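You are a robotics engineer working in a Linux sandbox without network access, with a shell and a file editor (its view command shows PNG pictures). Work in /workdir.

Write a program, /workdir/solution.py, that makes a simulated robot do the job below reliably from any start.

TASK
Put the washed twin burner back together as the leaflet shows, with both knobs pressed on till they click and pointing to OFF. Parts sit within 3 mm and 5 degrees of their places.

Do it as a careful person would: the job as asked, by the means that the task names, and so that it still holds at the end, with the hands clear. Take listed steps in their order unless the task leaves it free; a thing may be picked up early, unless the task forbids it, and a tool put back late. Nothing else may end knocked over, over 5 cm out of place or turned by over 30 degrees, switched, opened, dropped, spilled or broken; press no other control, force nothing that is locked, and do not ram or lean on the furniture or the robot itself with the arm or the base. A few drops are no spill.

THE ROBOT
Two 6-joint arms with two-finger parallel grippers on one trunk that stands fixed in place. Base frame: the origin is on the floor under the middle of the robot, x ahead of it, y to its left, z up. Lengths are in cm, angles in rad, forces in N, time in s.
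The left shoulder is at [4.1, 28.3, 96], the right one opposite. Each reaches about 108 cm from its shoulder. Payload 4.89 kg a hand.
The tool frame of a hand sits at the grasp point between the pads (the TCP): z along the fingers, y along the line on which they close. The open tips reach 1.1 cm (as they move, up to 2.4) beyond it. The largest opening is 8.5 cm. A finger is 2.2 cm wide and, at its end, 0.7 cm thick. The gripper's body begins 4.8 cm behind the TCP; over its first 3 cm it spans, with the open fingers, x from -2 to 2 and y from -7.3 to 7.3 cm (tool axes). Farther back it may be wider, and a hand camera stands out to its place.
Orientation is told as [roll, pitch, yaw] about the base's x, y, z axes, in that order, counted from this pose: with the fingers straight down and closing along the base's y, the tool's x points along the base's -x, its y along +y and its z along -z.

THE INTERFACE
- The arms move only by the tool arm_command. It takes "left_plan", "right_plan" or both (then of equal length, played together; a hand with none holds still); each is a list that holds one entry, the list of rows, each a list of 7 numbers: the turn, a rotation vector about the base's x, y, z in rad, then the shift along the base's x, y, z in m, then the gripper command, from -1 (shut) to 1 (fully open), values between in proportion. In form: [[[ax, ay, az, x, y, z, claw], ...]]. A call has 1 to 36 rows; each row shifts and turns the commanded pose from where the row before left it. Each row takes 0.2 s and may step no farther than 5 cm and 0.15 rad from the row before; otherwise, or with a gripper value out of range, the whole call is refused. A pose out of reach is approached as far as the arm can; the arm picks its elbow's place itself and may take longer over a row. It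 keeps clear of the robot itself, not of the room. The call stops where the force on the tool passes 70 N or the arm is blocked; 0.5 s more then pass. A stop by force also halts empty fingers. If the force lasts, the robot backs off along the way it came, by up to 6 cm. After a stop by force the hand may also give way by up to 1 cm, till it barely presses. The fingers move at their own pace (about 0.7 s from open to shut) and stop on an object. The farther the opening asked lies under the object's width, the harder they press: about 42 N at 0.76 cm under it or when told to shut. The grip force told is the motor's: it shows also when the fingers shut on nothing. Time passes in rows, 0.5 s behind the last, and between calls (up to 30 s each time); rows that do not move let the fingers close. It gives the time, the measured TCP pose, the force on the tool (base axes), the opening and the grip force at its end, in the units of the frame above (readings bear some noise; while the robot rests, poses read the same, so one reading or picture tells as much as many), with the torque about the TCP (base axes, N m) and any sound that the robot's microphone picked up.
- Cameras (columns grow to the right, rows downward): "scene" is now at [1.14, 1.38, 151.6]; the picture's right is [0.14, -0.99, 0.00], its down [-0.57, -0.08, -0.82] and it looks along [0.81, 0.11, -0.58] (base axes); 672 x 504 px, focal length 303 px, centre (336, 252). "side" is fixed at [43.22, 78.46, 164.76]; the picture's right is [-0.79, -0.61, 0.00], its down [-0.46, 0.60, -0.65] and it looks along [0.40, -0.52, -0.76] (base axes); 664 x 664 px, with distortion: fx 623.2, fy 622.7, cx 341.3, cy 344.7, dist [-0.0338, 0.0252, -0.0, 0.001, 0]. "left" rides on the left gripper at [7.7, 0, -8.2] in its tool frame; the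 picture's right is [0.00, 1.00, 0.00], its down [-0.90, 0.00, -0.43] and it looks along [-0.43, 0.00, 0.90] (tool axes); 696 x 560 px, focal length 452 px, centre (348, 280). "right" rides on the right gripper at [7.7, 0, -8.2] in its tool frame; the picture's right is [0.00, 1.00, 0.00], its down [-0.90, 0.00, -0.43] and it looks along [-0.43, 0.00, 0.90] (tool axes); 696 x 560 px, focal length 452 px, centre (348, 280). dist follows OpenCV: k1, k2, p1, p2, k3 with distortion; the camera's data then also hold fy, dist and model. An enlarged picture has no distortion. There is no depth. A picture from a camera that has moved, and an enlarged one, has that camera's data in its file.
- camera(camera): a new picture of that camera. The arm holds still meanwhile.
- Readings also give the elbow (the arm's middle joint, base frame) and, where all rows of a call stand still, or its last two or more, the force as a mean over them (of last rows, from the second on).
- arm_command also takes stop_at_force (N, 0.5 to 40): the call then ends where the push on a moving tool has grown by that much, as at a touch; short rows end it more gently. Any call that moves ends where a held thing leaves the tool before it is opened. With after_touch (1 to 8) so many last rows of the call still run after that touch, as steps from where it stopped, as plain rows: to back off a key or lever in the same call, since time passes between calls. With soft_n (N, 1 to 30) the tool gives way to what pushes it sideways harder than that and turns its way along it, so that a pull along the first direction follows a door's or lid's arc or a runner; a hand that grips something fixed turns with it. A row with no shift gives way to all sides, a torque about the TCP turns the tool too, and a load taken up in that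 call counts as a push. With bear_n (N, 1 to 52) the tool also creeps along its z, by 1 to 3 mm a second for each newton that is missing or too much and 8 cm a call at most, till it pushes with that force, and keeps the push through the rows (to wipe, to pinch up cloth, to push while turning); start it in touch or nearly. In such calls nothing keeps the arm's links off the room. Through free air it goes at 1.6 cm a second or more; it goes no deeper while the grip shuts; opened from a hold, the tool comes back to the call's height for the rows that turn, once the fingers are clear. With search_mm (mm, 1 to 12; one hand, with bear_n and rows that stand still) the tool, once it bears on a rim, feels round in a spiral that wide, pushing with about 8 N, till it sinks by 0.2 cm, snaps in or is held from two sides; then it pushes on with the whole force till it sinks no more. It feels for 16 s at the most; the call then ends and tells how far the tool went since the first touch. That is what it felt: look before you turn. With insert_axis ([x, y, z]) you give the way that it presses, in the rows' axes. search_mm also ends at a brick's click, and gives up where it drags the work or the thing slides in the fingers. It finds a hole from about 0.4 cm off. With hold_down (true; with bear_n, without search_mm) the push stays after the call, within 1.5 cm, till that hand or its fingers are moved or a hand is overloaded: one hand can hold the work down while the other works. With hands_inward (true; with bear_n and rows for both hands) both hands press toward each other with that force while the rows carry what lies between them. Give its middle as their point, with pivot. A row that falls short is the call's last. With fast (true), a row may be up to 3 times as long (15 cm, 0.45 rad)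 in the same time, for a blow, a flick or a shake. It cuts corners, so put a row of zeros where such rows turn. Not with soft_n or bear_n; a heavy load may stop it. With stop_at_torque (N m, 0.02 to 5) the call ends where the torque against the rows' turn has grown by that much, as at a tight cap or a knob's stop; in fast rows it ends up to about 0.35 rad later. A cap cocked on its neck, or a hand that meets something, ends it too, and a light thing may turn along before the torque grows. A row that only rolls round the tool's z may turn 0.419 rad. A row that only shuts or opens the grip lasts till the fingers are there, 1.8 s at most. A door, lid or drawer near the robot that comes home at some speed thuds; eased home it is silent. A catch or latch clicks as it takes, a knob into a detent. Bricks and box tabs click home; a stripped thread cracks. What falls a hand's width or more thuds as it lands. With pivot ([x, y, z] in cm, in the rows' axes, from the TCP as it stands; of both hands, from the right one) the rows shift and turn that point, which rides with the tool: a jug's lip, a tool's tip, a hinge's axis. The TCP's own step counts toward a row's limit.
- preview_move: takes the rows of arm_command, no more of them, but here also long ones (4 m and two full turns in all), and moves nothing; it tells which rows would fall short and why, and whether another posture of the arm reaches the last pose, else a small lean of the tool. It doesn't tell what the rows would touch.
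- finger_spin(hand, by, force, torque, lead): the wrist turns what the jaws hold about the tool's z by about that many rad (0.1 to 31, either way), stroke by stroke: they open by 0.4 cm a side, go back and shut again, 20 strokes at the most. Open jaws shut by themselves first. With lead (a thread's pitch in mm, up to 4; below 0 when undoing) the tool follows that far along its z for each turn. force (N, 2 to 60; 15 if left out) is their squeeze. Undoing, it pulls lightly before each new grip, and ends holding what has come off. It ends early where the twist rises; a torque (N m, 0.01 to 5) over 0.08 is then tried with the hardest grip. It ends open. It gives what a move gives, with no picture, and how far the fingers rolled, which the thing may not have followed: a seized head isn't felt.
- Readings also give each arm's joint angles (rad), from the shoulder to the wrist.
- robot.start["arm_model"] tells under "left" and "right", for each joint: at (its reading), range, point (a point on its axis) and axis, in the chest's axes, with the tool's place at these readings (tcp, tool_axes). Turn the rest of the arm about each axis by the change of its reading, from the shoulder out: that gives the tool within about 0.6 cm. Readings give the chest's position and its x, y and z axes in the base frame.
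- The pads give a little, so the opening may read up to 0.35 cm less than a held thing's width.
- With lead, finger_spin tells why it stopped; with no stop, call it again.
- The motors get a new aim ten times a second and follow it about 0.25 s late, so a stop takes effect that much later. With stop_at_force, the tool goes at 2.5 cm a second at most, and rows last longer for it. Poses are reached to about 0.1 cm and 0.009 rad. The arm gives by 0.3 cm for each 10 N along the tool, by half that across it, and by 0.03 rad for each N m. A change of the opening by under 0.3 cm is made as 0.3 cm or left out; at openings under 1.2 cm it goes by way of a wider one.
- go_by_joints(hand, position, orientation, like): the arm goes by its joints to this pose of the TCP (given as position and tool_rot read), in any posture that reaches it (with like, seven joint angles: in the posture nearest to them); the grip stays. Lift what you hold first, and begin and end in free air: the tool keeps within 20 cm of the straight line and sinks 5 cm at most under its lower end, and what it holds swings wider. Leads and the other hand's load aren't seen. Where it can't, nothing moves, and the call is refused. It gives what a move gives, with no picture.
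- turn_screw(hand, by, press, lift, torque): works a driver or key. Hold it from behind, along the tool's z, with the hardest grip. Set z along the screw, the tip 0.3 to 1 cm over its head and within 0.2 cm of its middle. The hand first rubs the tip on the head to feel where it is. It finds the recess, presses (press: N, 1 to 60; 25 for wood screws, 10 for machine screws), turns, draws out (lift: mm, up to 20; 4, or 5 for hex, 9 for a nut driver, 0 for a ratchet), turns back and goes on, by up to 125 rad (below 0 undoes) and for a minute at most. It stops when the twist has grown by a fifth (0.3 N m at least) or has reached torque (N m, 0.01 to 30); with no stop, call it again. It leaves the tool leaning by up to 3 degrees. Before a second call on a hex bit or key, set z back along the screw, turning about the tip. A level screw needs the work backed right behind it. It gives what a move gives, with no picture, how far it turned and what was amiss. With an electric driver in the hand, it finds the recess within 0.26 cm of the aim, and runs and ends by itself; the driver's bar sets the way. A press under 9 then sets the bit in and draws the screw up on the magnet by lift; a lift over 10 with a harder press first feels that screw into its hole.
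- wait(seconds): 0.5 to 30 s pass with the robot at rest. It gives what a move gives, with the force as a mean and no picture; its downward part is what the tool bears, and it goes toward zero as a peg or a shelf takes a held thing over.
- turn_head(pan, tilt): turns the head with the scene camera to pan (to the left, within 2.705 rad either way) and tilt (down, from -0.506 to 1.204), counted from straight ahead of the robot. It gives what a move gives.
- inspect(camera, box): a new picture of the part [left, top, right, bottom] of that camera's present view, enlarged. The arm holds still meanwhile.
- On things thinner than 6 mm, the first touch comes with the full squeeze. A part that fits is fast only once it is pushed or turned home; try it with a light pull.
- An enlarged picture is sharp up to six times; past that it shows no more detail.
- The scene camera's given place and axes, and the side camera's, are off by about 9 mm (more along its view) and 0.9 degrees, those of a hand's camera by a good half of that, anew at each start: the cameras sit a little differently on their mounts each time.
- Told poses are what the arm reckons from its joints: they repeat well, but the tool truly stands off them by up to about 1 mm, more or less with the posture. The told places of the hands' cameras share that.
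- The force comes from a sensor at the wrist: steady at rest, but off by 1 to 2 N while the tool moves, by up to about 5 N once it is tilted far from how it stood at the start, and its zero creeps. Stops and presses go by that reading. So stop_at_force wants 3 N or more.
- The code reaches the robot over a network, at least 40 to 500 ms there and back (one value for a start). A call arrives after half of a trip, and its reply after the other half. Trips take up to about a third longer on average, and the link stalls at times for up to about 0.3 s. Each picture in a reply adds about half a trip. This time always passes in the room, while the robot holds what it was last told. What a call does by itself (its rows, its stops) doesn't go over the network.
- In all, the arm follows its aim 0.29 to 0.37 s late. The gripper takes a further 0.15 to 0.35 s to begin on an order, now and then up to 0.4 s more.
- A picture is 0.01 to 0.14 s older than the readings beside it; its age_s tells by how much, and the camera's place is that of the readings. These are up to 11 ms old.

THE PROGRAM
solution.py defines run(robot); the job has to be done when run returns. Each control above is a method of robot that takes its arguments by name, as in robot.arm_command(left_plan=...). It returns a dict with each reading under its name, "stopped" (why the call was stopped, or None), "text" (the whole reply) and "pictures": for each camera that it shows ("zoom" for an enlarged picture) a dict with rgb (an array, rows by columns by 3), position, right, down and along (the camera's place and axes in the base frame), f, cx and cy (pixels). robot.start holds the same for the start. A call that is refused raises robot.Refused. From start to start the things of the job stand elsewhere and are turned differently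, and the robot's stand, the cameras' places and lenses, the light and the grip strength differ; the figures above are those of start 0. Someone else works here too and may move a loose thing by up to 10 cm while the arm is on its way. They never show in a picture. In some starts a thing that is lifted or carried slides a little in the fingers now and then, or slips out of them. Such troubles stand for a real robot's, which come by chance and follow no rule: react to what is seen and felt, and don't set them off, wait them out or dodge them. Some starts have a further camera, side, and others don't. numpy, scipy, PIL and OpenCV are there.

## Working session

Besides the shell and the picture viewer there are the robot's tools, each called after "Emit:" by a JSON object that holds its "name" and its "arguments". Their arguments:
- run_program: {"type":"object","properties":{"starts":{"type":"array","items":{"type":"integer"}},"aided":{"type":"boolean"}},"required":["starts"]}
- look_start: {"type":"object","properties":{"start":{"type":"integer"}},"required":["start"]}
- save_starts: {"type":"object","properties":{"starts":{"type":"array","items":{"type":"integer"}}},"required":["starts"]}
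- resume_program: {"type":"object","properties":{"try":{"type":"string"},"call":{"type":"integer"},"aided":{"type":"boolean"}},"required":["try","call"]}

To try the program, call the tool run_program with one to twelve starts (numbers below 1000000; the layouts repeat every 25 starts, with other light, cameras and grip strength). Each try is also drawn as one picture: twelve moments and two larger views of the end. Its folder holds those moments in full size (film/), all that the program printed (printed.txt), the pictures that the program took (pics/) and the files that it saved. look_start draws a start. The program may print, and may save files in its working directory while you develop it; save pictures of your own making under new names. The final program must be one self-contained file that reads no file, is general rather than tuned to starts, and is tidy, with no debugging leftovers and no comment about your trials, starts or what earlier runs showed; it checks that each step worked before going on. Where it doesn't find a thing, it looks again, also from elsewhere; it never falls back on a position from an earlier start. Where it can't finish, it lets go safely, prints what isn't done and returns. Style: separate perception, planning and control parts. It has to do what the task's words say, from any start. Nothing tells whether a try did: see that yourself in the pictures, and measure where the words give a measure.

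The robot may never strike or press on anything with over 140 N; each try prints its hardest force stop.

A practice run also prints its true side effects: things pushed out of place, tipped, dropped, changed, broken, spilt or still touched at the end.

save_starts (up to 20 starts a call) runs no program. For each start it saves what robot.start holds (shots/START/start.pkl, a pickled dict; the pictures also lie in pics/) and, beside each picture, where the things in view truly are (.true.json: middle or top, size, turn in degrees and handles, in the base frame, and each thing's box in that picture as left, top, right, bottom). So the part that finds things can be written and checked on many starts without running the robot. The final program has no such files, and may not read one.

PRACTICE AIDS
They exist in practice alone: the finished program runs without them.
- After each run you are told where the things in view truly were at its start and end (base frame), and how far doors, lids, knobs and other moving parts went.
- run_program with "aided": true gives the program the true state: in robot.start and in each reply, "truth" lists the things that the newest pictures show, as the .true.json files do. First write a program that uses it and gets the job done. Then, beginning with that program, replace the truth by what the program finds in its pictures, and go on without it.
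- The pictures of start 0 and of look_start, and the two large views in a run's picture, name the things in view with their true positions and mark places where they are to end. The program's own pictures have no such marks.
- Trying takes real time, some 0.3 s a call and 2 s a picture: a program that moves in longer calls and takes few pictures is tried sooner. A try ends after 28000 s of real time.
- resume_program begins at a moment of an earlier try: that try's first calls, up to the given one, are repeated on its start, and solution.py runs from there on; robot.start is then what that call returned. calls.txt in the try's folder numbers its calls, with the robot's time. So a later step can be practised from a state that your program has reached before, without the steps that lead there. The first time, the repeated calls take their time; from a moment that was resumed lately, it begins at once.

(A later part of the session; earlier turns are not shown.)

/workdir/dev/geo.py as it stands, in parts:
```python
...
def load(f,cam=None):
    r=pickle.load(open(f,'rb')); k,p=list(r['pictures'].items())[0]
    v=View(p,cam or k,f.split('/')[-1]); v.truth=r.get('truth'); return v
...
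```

View /workdir/start0/pics/000_scene.png

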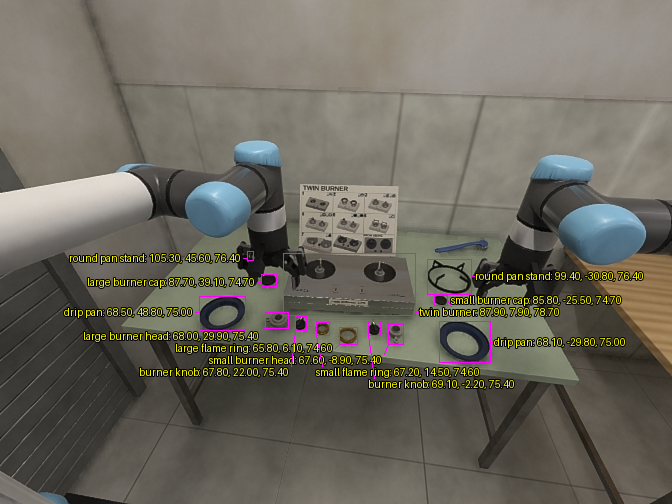

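```bash
cd /workdir; cat dev/t4.py; cat dev/t5.py; cat dev/mont.py; ls runs/005_start0 runs/006_start0 runs/004_start0; python3 -c "
import pickle
s=pickle.load(open('shots/0/start.pkl','rb'))
print(s.keys()); print(s['pictures'].keys()); print({k:v for k,v in s['pictures']['left'].items() if k!='rgb'})
"; cat shots/0/pics/*scene.true.json | head -60
```

```text
import sys,glob; sys.path.insert(0,'dev')
from geo import *
cal=pickle.load(open('dev/par0.pkl','rb'))
def L(f,cam):
    v=load(f,cam); v.set(np.array([cal[f'{cam}{i}'] for i in range(6)])); return v
def side(v,c,half,z0,z1,res):
    X,Z=np.meshgrid(np.arange(-half,half,res),np.arange(z1,z0,-res))
    P=np.stack([c[0]+X,c[1]+0*X,c[2]+Z],-1); u=v.proj(P).astype(np.float32)
    im=cv2.remap(v.rgb,u[...,0],u[...,1],cv2.INTER_CUBIC)[:,:,::-1].copy()
    im=(255*(im/255.)**0.6).astype(np.uint8)
    for z in np.arange(z0,z1,1): cv2.line(im,(0,int((z1-z)/res)),(im.shape[1],int((z1-z)/res)),(0,0,255) if z%5==0 else (0,160,255),1)
    for x in np.arange(-int(half),half,1): cv2.line(im,(int((x+half)/res),0),(int((x+half)/res),im.shape[0]),(0,0,255) if x%5==0 else (255,0,0),1)
    return im
B='runs/005_start0/'
ims=[side(L(B+f+'.pkl','right'),[62,18,102],10,-3,15,0.025) for f in['gripA1','gripA0.4','gripA-1','gripB']]
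cv2.imwrite('view/a.png',np.vstack([np.hstack(ims[:2]),np.hstack(ims[2:])]))
A='runs/004_start0/';B='runs/006_start0/'
from mont import mont
out=[]
def fit(files,model,par,fixed=(),Ls=(8,4,3,2)):
    views=[L(*f) for f in files]; p={**{k:v for k,v in cal.items() if k[:4] in('left','righ')},**par}
    p=bundle(views,model,p,[k for k in ('x','y','z','yaw') if k in par and k not in fixed],Ls=(12,8,4),verbose=False)
    p=bundle(views,model,p,[k for k in par if k not in fixed],Ls=Ls[1:],verbose=False)
    print({k:round(float(p[k]),3) for k in par})
    for v in views: out.append(draw(v,model,p))
fr=lambda p:(Rz(p.get('yaw',0)),np.array([p['x'],p['y'],p['z']]))
def pan(p,v):
    return fr(p),dict(a=ring(0,0,p['ro'],2.1,64),b=ring(0,0,p['rl'],2.1,64),c=ring(0,0,p['rh'],p['zh'],64),d=ring(0,0,p['rf'],p['zf'],64),e=ring(0,0,p['rl'],p['zf'],64),f=ring(0,0,p['rc'],p['zh'],64)),[(0,0,7.2,7.4,1.1,2.1),(0,0,5.7,7.4,1.1,1.3)]
fit([(A+'dp_top.pkl','left'),(A+'dp_obl.pkl','left')],pan,dict(x=68.5,y=48.8,z=74,ro=7.4,rl=7.2,rh=4.7,zh=.2,rf=5.65,zf=1.3,rc=5.15))
fit([(B+'dp_top.pkl','right'),(B+'dp_obl.pkl','right')],pan,dict(x=68.1,y=-29.8,z=73.9,ro=7.4,rl=7.2,rh=4.7,zh=.2,rf=5.65,zf=1.3,rc=5.15))
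def head(p,v):
    return fr(p),dict(a=ring(0,0,p['ro'],p['zs'],64),b=ring(0,0,p['rb'],p['zt'],48),c=ring(0,0,p['ri'],p['zt'],48),d=ring(p['ex'],0,p['eo'],p['ez'],24),e=ring(p['ex'],0,p['ei'],p['ez'],24)),[(0,0,0,p['ro'],1,2.2),(0,0,1.3,p['rb']+.08,2,2.8)]
fit([(A+'lbh_top.pkl','left'),(A+'lbh_obl.pkl','left')],head,dict(x=68.05,y=29.1,z=74,yaw=math.radians(94),ro=2.9,zs=2.2,rb=1.98,zt=2.8,ri=1.25,ex=3.7,eo=.74,ez=1.6,ei=.42),['zs'])
fit([(B+'sbh_top.pkl','right'),(B+'sbh_obl.pkl','right')],head,dict(x=68.75,y=-8.87,z=73.9,yaw=math.radians(182),ro=2.2,zs=2.2,rb=1.3,zt=2.8,ri=1.25,ex=3.7,eo=.74,ez=1.6,ei=.42),['zs'])
def stand(p,v):
    E=dict(a=ring(0,0,p['ro'],p['zr'],64),b=ring(0,0,p['ri'],p['zr'],64),c=ring(0,0,p['ri'],0,64),d=ring(0,0,p['ro'],0,64))
    for k in range(4):
        Q=Rz(k*math.pi/2)
        for s in(-1,1): E[f'p{k}{s}']=seg(Q@[4.5,s*p['w'],p['zt']],Q@[7.4,s*p['w'],p['zt']],8)
        E[f'i{k}']=seg(Q@[p['r0'],-.15,p['zt']],Q@[p['r0'],.15,p['zt']],3)
        E[f'o{k}']=seg(Q@[p['r1'],-.15,p['zt']],Q@[p['r1'],.15,p['zt']],3)
    return fr(p),E,[(0,0,p['ri'],p['ro'],0,p['zr'])]
fit([(B+'rps_top.pkl','right'),(B+'rps_obl.pkl','right')],stand,dict(x=99.4,y=-30.8,z=73.9,yaw=math.radians(43),ro=8.3,ri=7.6,zr=.9,w=.25,zt=4.75,r0=4.0,r1=8.25))
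mont(out,'view/b.png',4,500,0.6)
import sys,glob; sys.path.insert(0,'dev')
from geo import *
cal=pickle.load(open('dev/par0.pkl','rb'))
def L(f,cam):
    v=load(f,cam); v.set(np.array([cal[f'{cam}{i}'] for i in range(6)])); return v
A='runs/004_start0/';B='runs/006_start0/'
from mont import mont
out=[]
def fit(files,model,par,fixed=(),Ls=(8,4,3,2),first=(12,8,4)):
    views=[L(*f) for f in files]; p={**{k:v for k,v in cal.items() if k[:4] in('left','righ')},**par}
    p=bundle(views,model,p,[k for k in ('x','y','z','yaw') if k in par and k not in fixed],Ls=first,verbose=False)
    p=bundle(views,model,p,[k for k in par if k not in fixed],Ls=Ls[1:],verbose=False)
    print({k:round(float(p[k]),3) for k in par})
    for v in views: out.append(draw(v,model,p))
fr=lambda p:(Rz(p.get('yaw',0)),np.array([p['x'],p['y'],p['z']]))
def ringm(n):
  def m(p,v):
    E=dict(a=ring(0,0,p['ro'],0,64),b=ring(0,0,p['ri'],0,64))
    for k in range(n):
        Q=Rz(k*2*math.pi/n)
        for s in(-1,1): E[f'p{k}{s}']=seg(Q@[p['r0']+.1,s*p['w'],p['zt']],Q@[p['r1']-.1,s*p['w'],p['zt']],2)
        E[f'i{k}']=seg(Q@[p['r0'],-.1,p['zt']],Q@[p['r0'],.1,p['zt']],1)
        E[f'o{k}']=seg(Q@[p['r1'],-.1,p['zt']],Q@[p['r1'],.1,p['zt']],1)
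    return fr(p),E,[(0,0,p['ri'],p['ro'],0,1.2)]
  return m
for nm,c,R in [('lfr',(65.8,6.1),2.9),('sfr',(67.2,14.5),2.2)]:
    v=L(A+nm+'_obl.pkl','left'); a=np.arange(720)*np.pi/360
    u=v.proj(np.stack([c[0]+(R-.35)*np.cos(a),c[1]+(R-.35)*np.sin(a),0*a+75.33],1)).astype(np.float32)
    s=cv2.remap(v.img,u[None,:,0],u[None,:,1],1)[0].sum(1); F=np.fft.rfft(s); n=np.abs(F[10:40]).argmax()+10
    print(nm,'teeth',n,-np.angle(F[n])/n)
    fit([(A+nm+'_top.pkl','left'),(A+nm+'_obl.pkl','left')],ringm(n),dict(x=c[0],y=c[1],z=74.03,yaw=-np.angle(F[n])/n,ro=R,ri=R-.75,r0=R-.72,r1=R,w=.15,zt=1.3),first=(4,3))
def cap(p,v): return fr(p),dict(a=ring(0,0,p['ro'],.6,64),b=ring(0,0,p['rt'],p['zt'],64)),[(0,0,0,p['ro'],.6,1.35)]
fit([(A+'lbc_top.pkl','left'),(A+'lbc_obl.pkl','left')],cap,dict(x=87.7,y=39.1,z=74.03,ro=2.9,rt=2.85,zt=1.4))
def knob(p,v):
    E=dict(a=ring(0,0,p['ro'],0,48),b=ring(0,0,p['ro'],p['zb'],32,.5,math.pi-.5),c=ring(0,0,p['ro'],p['zb'],32,math.pi+.5,2*math.pi-.5))
    c=[(p['m0'],-p['mw'],p['zm']),(p['m1'],-p['mw'],p['zm']),(p['m1'],p['mw'],p['zm']),(p['m0'],p['mw'],p['zm'])]
    for i in range(4): E[f'm{i}']=seg(c[i],c[(i+1)%4],8 if i%2==0 else 3)
    return fr(p),E,[(0,0,0,p['ro'],0,1.25)]
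fit([(A+'bk_top.pkl','left'),(A+'bk_obl.pkl','left')],knob,dict(x=67.8,y=22,z=74.03,yaw=math.radians(-15),ro=1.8,zb=1.25,m0=.4,m1=1.6,mw=.16,zm=2.82))
def spin(p,v):
    R,t=fr(p); C=(v.C-t)@R; E={}; tb=[]
    for s in(-1,1):
        x=s*p['kx']
        E[f'w{s}']=ring(x,0,p['rw'],p['zw'],32); E[f't{s}']=ring(x,0,p['rt'],p['zt'],16); E[f'r{s}']=rod(x,0,p['r'],.5,1.4,C); E[f'b{s}']=ring(x,0,p['rw'],0,32)
        tb+=[(x,0,0,.3,0,1.6),(x,0,0,p['rw'],0,.3)]
    return (R,t),E,tb
fit([(A+'spind.pkl','left'),(A+'spind2.pkl','left')],spin,dict(x=87.884-8.9*math.cos(.0677),y=7.854-8.9*math.sin(.0677),z=81,yaw=-1.5031,kx=4.5,rw=.9,zw=.3,rt=.2,zt=1.7,r=.3),first=(5,4))
mont(out,'view/b.png',4,480,0.6)
import sys,cv2,numpy as np,os
def mont(files,out,cols=2,w=696,gamma=0.8,rot180=False):
    ims=[]
    for f in files:
        im=cv2.imread(f) if isinstance(f,str) else f
        if rot180: im=im[::-1,::-1]
        h=int(w*560/696)
        s=min(w/im.shape[1],h/im.shape[0])
        im=cv2.resize(im,None,fx=s,fy=s,interpolation=cv2.INTER_AREA if s<1 else cv2.INTER_CUBIC)
        c=np.zeros((h,w,3),np.uint8); c[:min(h,im.shape[0]),:min(w,im.shape[1])]=im[:h,:w]
        c=(255*(c/255.)**gamma).astype(np.uint8)
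        if isinstance(f,str): cv2.putText(c,os.path.basename(f),(4,14),0,0.5,(0,255,255),1)
        ims.append(c)
    while len(ims)%cols: ims.append(ims[0]*0)
    cv2.imwrite(out,np.vstack([np.hstack(ims[i:i+cols]) for i in range(0,len(ims),cols)]))
if __name__=='__main__':
    mont(sys.argv[5:],sys.argv[1],int(sys.argv[2]),int(sys.argv[3]),float(sys.argv[4]))
runs/004_start0:
bk_obl.pkl
bk_obl.png
bk_obl_full.pkl
bk_obl_full.png
bk_top.pkl
bk_top.png
bk_top_full.pkl
bk_top_full.png
calls.txt
dp_obl.pkl
dp_obl.png
dp_obl_full.pkl
dp_obl_full.png
dp_top.pkl
dp_top.png
dp_top_full.pkl
dp_top_full.png
film
film.png
lbc_obl.pkl
lbc_obl.png
lbc_obl_full.pkl
lbc_obl_full.png
lbc_top.pkl
lbc_top.png
lbc_top_full.pkl
lbc_top_full.png
lbh_obl.pkl
lbh_obl.png
lbh_obl_full.pkl
lbh_obl_full.png
lbh_top.pkl
lbh_top.png
lbh_top_full.pkl
lbh_top_full.png
leaf.pkl
leaf.png
leafA.pkl
leafA.png
leafB.pkl
leafB.png
leafC.pkl
leafC.png
leafD.pkl
leafD.png
lfr_obl.pkl
lfr_obl.png
lfr_obl_full.pkl
lfr_obl_full.png
lfr_top.pkl
lfr_top.png
lfr_top_full.pkl
lfr_top_full.png
pics
printed.txt
rps_obl.pkl
rps_obl.png
rps_obl_full.pkl
rps_obl_full.png
sfr_obl.pkl
sfr_obl.png
sfr_obl_full.pkl
sfr_obl_full.png
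sfr_top.pkl
sfr_top.png
sfr_top_full.pkl
sfr_top_full.png
solution.py
spind.pkl
spind.png
spind2.pkl
spind2.png
spind2_full.pkl
spind2_full.png
spind_full.pkl
spind_full.png
wellL.pkl
wellL.png
wellL2.pkl
wellL2.png
wellL2_full.pkl
wellL2_full.png
wellL_full.pkl
wellL_full.png
wellS.pkl
wellS.png
wellS_full.pkl
wellS_full.png

runs/005_start0:
calL0.pkl
calL0.png
calL1.pkl
calL1.png
calL10.pkl
calL10.png
calL11.pkl
calL11.png
calL12.pkl
calL12.png
calL2.pkl
calL2.png
calL3.pkl
calL3.png
calL4.pkl
calL4.png
calL5.pkl
calL5.png
calL6.pkl
calL6.png
calL7.pkl
calL7.png
calL8.pkl
calL8.png
calL9.pkl
calL9.png
calR0.pkl
calR0.png
calR1.pkl
calR1.png
calR2.pkl
calR2.png
calR3.pkl
calR3.png
calR4.pkl
calR4.png
calR5.pkl
calR5.png
calR6.pkl
calR6.png
calls.txt
film
film.png
gripA-1.pkl
gripA-1.png
gripA0.4.pkl
gripA0.4.png
gripA1.pkl
gripA1.png
gripB.pkl
gripB.png
gripC.pkl
gripC.png
pics
printed.txt
solution.py

runs/006_start0:
bk_heldside.pkl
bk_heldside.png
bk_inhand.pkl
bk_inhand.png
bk_side.pkl
bk_side.png
bk_under.pkl
bk_under.png
bk_under2.pkl
bk_under2.png
calls.txt
dp_obl.pkl
dp_obl.png
dp_side.pkl
dp_side.png
dp_top.pkl
dp_top.png
film
film.png
lbc_heldside.pkl
lbc_heldside.png
lbc_inhand.pkl
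lbc_inhand.png
lbc_under.pkl
lbc_under.png
lbc_under2.pkl
lbc_under2.png
lbh_heldside.pkl
lbh_heldside.png
lbh_inhand.pkl
lbh_inhand.png
lbh_side.pkl
lbh_side.png
lbh_under.pkl
lbh_under.png
lbh_under2.pkl
lbh_under2.png
lfr_heldside.pkl
lfr_heldside.png
lfr_inhand.pkl
lfr_inhand.png
lfr_side.pkl
lfr_side.png
lfr_under.pkl
lfr_under.png
lfr_under2.pkl
lfr_under2.png
pics
printed.txt
rps_obl.pkl
rps_obl.png
rps_top.pkl
rps_top.png
sbc_top.pkl
sbc_top.png
sbh_obl.pkl
sbh_obl.png
sbh_side.pkl
sbh_side.png
sbh_top.pkl
sbh_top.png
solution.py
dict_keys(['stopped', 'text', 'time_s', 'left_position', 'left_tool_rot', 'left_force', 'left_ft_torque', 'left_finger_gap', 'left_gripper_force', 'left_joint angles', 'left_elbow', 'right_position', 'right_tool_rot', 'right_force', 'right_ft_torque', 'right_finger_gap', 'right_gripper_force', 'right_joint angles', 'right_elbow', 'chest position', 'chest axes', 'head pan, tilt', 'pictures', 'arm_model'])
dict_keys(['scene', 'right', 'left', 'side'])
{'position': array([ 43.81,  22.14, 115.25]), 'right': array([0.0027, 1.    , 0.001 ]), 'down': array([ 0.9028, -0.0028,  0.43  ]), 'along': array([ 4.300e-01, -3.000e-04, -9.028e-01]), 'f': 451.9, 'cx': 348.0, 'cy': 280.0, 'age_s': 0.044}
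{"time_s": 0.0, "things": [{"name": "twin burner", "centre": [87.9, 7.9, 78.7], "size": [44.0, 25.0, 9.4], "yaw": -86.0, "tilt": 0, "foot_top_z": [74.0, 83.4], "box": [283, 253, 415, 315]}, {"name": "drip pan", "centre": [68.5, 48.8, 75.0], "size": [14.8, 14.8, 2.1], "yaw": 47.0, "tilt": 0, "foot_top_z": [74.0, 76.1], "box": [199, 296, 245, 330]}, {"name": "large burner head", "centre": [68.0, 29.9, 75.4], "size": [5.8, 7.4, 2.8], "yaw": 4.0, "tilt": 0, "foot_top_z": [74.0, 76.8], "box": [265, 312, 288, 328]}, {"name": "large flame ring", "centre": [65.8, 6.1, 74.6], "size": [5.8, 5.8, 1.3], "yaw": 19.0, "tilt": 0, "foot_top_z": [74.0, 75.3], "box": [339, 327, 357, 344]}, {"name": "large burner cap", "centre": [87.7, 39.1, 74.7], "size": [5.8, 5.8, 1.5], "yaw": -99.0, "tilt": 0, "foot_top_z": [74.0, 75.5], "box": [261, 274, 276, 286]}, {"name": "round pan stand", "centre": [105.3, 45.6, 76.4], "size": [16.6, 16.6, 4.8], "yaw": 105.0, "tilt": 0, "foot_top_z": [74.0, 78.8], "box": [247, 251, 253, 260]}, {"name": "drip pan", "centre": [68.1, -29.8, 75.0], "size": [14.8, 14.8, 2.1], "yaw": -124.0, "tilt": 0, "foot_top_z": [74.0, 76.1], "box": [439, 321, 490, 362]}, {"name": "small burner head", "centre": [67.6, -8.9, 75.4], "size": [4.4, 6.7, 2.8], "yaw": 92.0, "tilt": 0, "foot_top_z": [74.0, 76.8], "box": [388, 324, 403, 344]}, {"name": "small flame ring", "centre": [67.2, 14.5, 74.6], "size": [4.4, 4.4, 1.3], "yaw": 20.0, "tilt": 0, "foot_top_z": [74.0, 75.3], "box": [316, 322, 329, 335]}, {"name": "small burner cap", "centre": [85.8, -25.5, 74.7], "size": [4.4, 4.4, 1.5], "yaw": -37.0, "tilt": 0, "foot_top_z": [74.0, 75.5], "box": [434, 295, 447, 305]}, {"name": "round pan stand", "centre": [99.4, -30.8, 76.4], "size": [16.6, 16.6, 4.8], "yaw": 178.0, "tilt": 0, "foot_top_z":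 [74.0, 78.8], "box": [427, 259, 471, 294]}, {"name": "burner knob", "centre": [67.8, 22.0, 75.4], "size": [3.6, 3.6, 2.8], "yaw": -105.0, "tilt": 0, "foot_top_z": [74.0, 76.8], "box": [295, 316, 306, 330]}, {"name": "burner knob", "centre": [69.1, -2.2, 75.4], "size": [3.6, 3.6, 2.8], "yaw": -70.0, "tilt": 0, "foot_top_z": [74.0, 76.8], "box": [368, 321, 380, 335]}]}
```

```bash
cd /workdir; python3 dev/mont.py view/m.png 3 1500 1.0 runs/005_start0/calL0.png runs/005_start0/calL2.png runs/005_start0/calL5.png runs/005_start0/calR0.png runs/005_start0/calR3.png runs/005_start0/calR7.png; ls -la view/m.png
```

```text
[ WARN:0@0.136] global loadsave.cpp:275 findDecoder imread_('runs/005_start0/calR7.png'): can't open/read file: check file path/integrity
Traceback (most recent call last):
  File "/workdir/dev/mont.py", line 17, in <module>
    mont(sys.argv[5:],sys.argv[1],int(sys.argv[2]),int(sys.argv[3]),float(sys.argv[4]))
    ~~~~^^^^^^^^^^^^^^^^^^^^^^^^^^^^^^^^^^^^^^^^^^^^^^^^^^^^^^^^^^^^^^^^^^^^^^^^^^^^^^^
  File "/workdir/dev/mont.py", line 8, in mont
    s=min(w/im.shape[1],h/im.shape[0])
            ^^^^^^^^
AttributeError: 'NoneType' object has no attribute 'shape'
ls: cannot access 'view/m.png': No such file or directory
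```

```bash
cd /workdir; python3 dev/mont.py view/m.png 3 600 1.0 runs/005_start0/calL0.png runs/005_start0/calL2.png runs/005_start0/calL5.png runs/005_start0/calR0.png runs/006_start0/lbh_inhand.png runs/006_start0/bk_inhand.png; cat dev/t2.py; cat runs/005_start0/solution.py | tail -45
```

```text
import sys,glob; sys.path.insert(0,'dev')
from geo import *
from mont import mont
def poly(x,y,r,z,k=20,n=3):
    a=np.arange(k+1)*2*math.pi/k; V=np.stack([x+r*np.cos(a),y+r*np.sin(a),0*a+z],1)
    o=[seg(V[i],V[i+1],n) for i in range(k)]
    return np.vstack([e[0] for e in o]),np.vstack([e[1] for e in o])
LEVEL=0
def model(p,v):
    R=Rz(p['yaw']); t=np.array([p['x'],p['y'],p['z']]); C=(v.C-t)@R
    E={}; tubes=[]
    a,b=p['a'],p['b']
    c=[(-a,-b,0),(a,-b,0),(a,b,0),(-a,b,0)]
    for i in range(4): E[f'e{i}']=seg(c[i],c[(i+1)%4],30)
    for s in(-1,1):
        x,y=s*p['wx'],p['wy']
        E[f'w{s}']=poly(x,y,p['wr'],0)
        if LEVEL>0:
            E[f'sh{s}']=ring(x,y,p['shr'],p['shz'],32)
            E[f'bo{s}']=ring(x,y,p['bor'],p['spz'],24)
            tubes+=[(x,y,0,1.15,-3,p['spz']-.1)]
            E[f'pin{s}']=rod(x,y+p['piny'],p['pinr'],0,2.3,C,5)
            E[f'wa{s}']=ring(s*p['kx'],p['ky'],p['war'],p['waz'],20)
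            E[f'k{s}']=rod(s*p['kx'],p['ky'],p['kr'],0.5,1.4,C,4)
            tubes+=[(s*p['kx'],p['ky'],0,.3,0,1.7)]
        if LEVEL>1:
            E[f'sp{s}']=ring(x,y,p['spr'],p['spz'],24)
            E[f'kt{s}']=ring(s*p['kx'],p['ky'],p['ktr'],p['ktz'],12)
    return (R,t),E,tubes
views=[load(f) for f in sorted(glob.glob('runs/005_start0/cal*.pkl'))]
par=dict(x=87.9,y=7.9,z=80.5,yaw=math.radians(-86),a=22,b=12.5,wx=11.2,wy=2.7,wr=6.0,shr=1.8,shz=-0.3,bor=0.75,spz=1.3,spr=1.0,piny=3.7,pinr=.22,kx=4.5,ky=-9,war=.95,waz=.3,kr=.3,ktr=.22,ktz=1.7)
cams=[f'{c}{i}' for c in('left','right') for i in range(6)]
par=bundle(views,model,par,['x','y','z','yaw']+cams,Ls=(20,12,6))
par=bundle(views,model,par,['x','y','z','yaw','a','b','wx','wy','wr']+cams,Ls=(6,3,2))
print({k:round(float(v),4) for k,v in par.items()})
LEVEL=1
par=bundle(views,model,par,['shr','shz','bor','spz','piny','pinr','kx','ky','war','waz','kr'],Ls=(6,4,3,2))
LEVEL=2
par=bundle(views,model,par,[k for k in par],Ls=(3,2,2))
print({k:round(float(v),4) for k,v in par.items()})
pickle.dump(par,open('dev/par0.pkl','wb'))
mont([draw(views[i],model,par,2) for i in (1,2,4,14)],'view/a.png',2,900)
    c=np.array(target)-(R@np.array([-0.43,0,0.903]))*dist
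    return c-R@np.array([7.7,0,-8.2])
def zoom_at(b,cam,name,P,half):
    pic=b.campic
    u=project(pic,P); dist=(np.array(P)-pic['position'])@pic['along']
    hh=half*pic['f']/dist
    box=[int(max(0,u[0]-hh*1.243)),int(max(0,u[1]-hh)),int(min(696,u[0]+hh*1.243)),int(min(560,u[1]+hh))]
    return b.shot(cam,name,box)
def run(robot):
    b=Bot(robot)
    goto(b,'left',[70,25,100],0,0)
    def raw(rows,tag,**kw):
        rep=robot.arm_command(left_plan=[rows],**kw); b.last=rep
        print(tag,rep['left_position'],rep['left_tool_rot'],rep['time_s'],rep['left_force'])
    Z=[0,0,0,0,0,0,1]
    for i in range(3): raw([Z],'zero')
    for i in range(2): raw([Z]*4,'zero4')
    for i in range(5): raw([[0,0,0,0.0002,0,0,1]],'x+.02')
    for i in range(5): raw([[0,0,0,0.001,0,0,1]],'x+.1')
    for i in range(6): raw([[0,0,0,0,0,-0.01,1]],'z-1')
    for i in range(3): raw([[0,0,0,0,0,0.01,1],Z,Z],'z+1')
    for i in range(4): raw([[0,0,0,0,0,-0.002,1]]*5,'z-1 slow',stop_at_force=5)
    r=robot.wait(seconds=1); print(r['left_position'],r['left_tool_rot'])
    k=0
    for tgt,dist,az,tilt in [([84,12,80],30,0,0),([84,12,80],22,0,-0.3),([84,14,80],28,-1.5,0),([84,14,80],28,-2.7,0.4),([84,14,80],22,-2.7,0.1),([82,14,80],25,-1.5,0.4),([82,14,80],25,0,0.15),([84,14,80],28,1.5,0),([82,14,80],25,1.5,0.4),([86,12,80],30,2.5,0.45),([90,19,80],18,2.6,0.45),([90,-3,80],18,2.4,0.5),([79,8,80],16,2.4,0.45)]:
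        goto(b,'left',viewpose(tgt,dist,az,tilt),az,tilt)
        b.shot('left',f'calL{k}'); k+=1
    goto(b,'left',[60,50,105],0,0)
    k=0
    for tgt,dist,az,tilt in [([84,2,80],30,0.3,-0.2),([84,2,80],22,0.3,-0.4),([80,0,80],28,1.8,0.2),([84,0,80],28,3.0,0.45),([80,0,80],28,-1.2,0.1),([84,2,80],28,-2.3,0.45),([90,-3,80],18,-2.3,0.55)]:
        if az==-1.2: goto(b,'right',[70,-10,100],0.5,0)
        goto(b,'right',viewpose(tgt,dist,az,tilt),az,tilt)
        b.shot('right',f'calR{k}'); k+=1
    goto(b,'right',[60,-20,105],0,0)
    # the grippers look at each other
    goto(b,'left',[62,18,102],0,0)
    goto(b,'left',[62,18,102],math.pi/2,0)
    goto(b,'right',[62,-10,104],math.pi/2,-1.0)
    for c in (1,0.4,-1):
        b.move('left',claw=c,hold=5)
        b.shot('right',f'gripA{c}')
    goto(b,'left',[62,18,102],0,0,claw=1)
    b.shot('right',f'gripB')
    goto(b,'left',[62,18,102],-math.pi/2,0,claw=1)
    b.shot('right',f'gripC')
```

View /workdir/view/m.png

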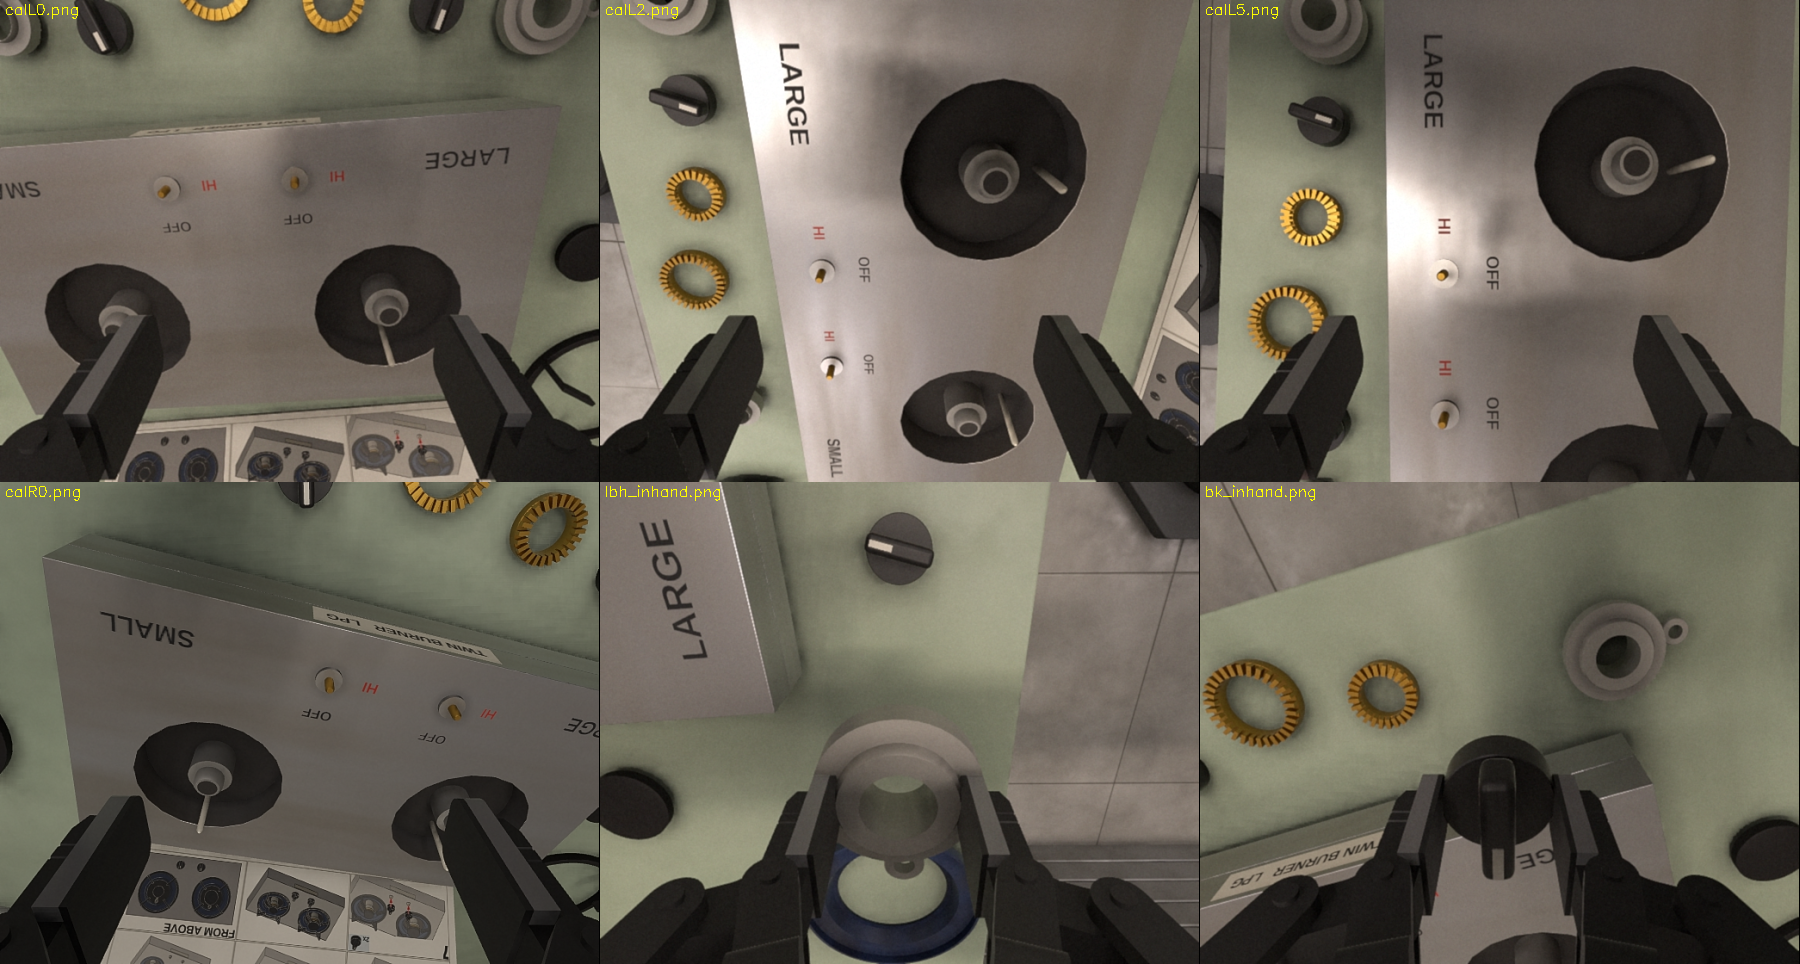

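```bash
cd /workdir; df -h . | tail -1; ls runs/006_start0/pics | head -8; head -c 900 runs/006_start0/calls.txt; echo; cat runs/006_start0/pics/$(ls runs/006_start0/pics | grep json | sed -n 6p); python3 -c "
import pickle
p=pickle.load(open('dev/par0.pkl','rb')); print({k:round(float(v),3) for k,v in p.items()})
s=pickle.load(open('shots/0/start.pkl','rb'))
for h in ('left',): print([(j['range']) for j in s['arm_model'][h]['joints']] if 'joints' in s['arm_model'][h] else s['arm_model'][h])
"
```

```text
/dev/vda        252G  1.9G   80G   3% /
000_left.json
000_left.png
000_right.json
000_right.png
000_scene.json
000_scene.png
000_side.json
000_side.png
1 1.6 s arm_command
2 3.4 s arm_command
3 3.6 s camera
4 3.9 s inspect
5 5.2 s arm_command
6 5.4 s camera
7 5.7 s inspect
8 8.0 s arm_command
9 8.2 s camera
10 8.5 s inspect
11 10.6 s arm_command
12 12.2 s arm_command
13 12.4 s camera
14 12.6 s inspect
15 14.8 s arm_command
16 14.9 s camera
17 15.2 s inspect
18 18.0 s arm_command
19 18.2 s camera
20 18.5 s inspect
21 21.4 s arm_command
22 21.5 s camera
23 21.8 s inspect
24 23.9 s arm_command
25 25.3 s arm_command
26 25.5 s camera
27 25.8 s inspect
28 27.3 s arm_command
29 32.1 s arm_command
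30 32.3 s camera
31 32.6 s inspect
32 34.3 s arm_command
33 34.5 s camera
34 34.8 s inspect
35 39.8 s arm_command
36 41.5 s arm_command
37 43.3 s arm_command
38 43.5 s camera
39 43.8 s inspect
40 45.9 s arm_command
41 46.1 s camera
42 46.4 s inspect
43 49.1 s arm_command
44 52.9 s arm_command
45 53.1 s camera
46 56.4 s arm_command
47 58.0 s arm_comman
{"position": [45.74, -8.91, 75.91], "right": [-0.0, 1.0, 0.0054], "down": [0.0254, -0.0055, 0.9997], "along": [0.9997, 0.0002, -0.0253], "f": 2040.7, "cx": 348.0, "cy": 280.0, "age_s": 0.038}{'x': 87.884, 'y': 7.854, 'z': 80.94, 'yaw': -1.503, 'a': 22.049, 'b': 12.514, 'wx': 11.22, 'wy': 2.685, 'wr': 6.021, 'shr': 1.817, 'shz': -0.355, 'bor': 0.787, 'spz': 0.865, 'spr': 0.985, 'piny': 3.694, 'pinr': 0.259, 'kx': 4.49, 'ky': -8.932, 'war': 0.902, 'waz': 0.349, 'kr': 0.289, 'ktr': 678360122.72, 'ktz': 11782581222.83, 'left0': 0.087, 'left1': -0.052, 'left2': -0.355, 'left3': -0.002, 'left4': -0.002, 'left5': 0.001, 'right0': -0.111, 'right1': 0.192, 'right2': 0.46, 'right3': -0.003, 'right4': 0.011, 'right5': -0.013}
{'at': [0.13701, -0.01798, 0.0, 1.77413, 1.75598, 1.56992, 0.13683], 'range': [[-2.96706, 2.96706], [-1.65806, 1.95477], [0.0, 0.0], [0.03491, 2.86234], [-1.15192, 4.76475], [-2.96706, 2.96706], [-3.05433, 3.05433]], 'point': [[6.0, 42.0, 0.0], [4.12, 28.33, 0.0], [4.12, 28.33, 0.0], [5.15, 41.41, 42.49], [43.31, 36.15, 35.27], [41.58, 23.57, 35.27], [51.48, 22.2, 25.27]], 'axis': [[0.0, 0.0, -1.0], [0.1365, 0.9906, 0.0], [0.0, 0.0, 0.0], [0.1365, 0.9906, 0.0], [-0.1365, -0.9906, 0.0], [0.9906, -0.1365, -0.0001], [0.0003, 0.0008, 1.0]], 'slides': [False, False, False, False, False, False, False], 'tcp': [51.48, 22.18, 11.06], 'tool_axes': [[-1.0, 0.0002, 0.0003], [0.0002, 1.0, -0.0008], [-0.0003, -0.0008, -1.0]]}
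```

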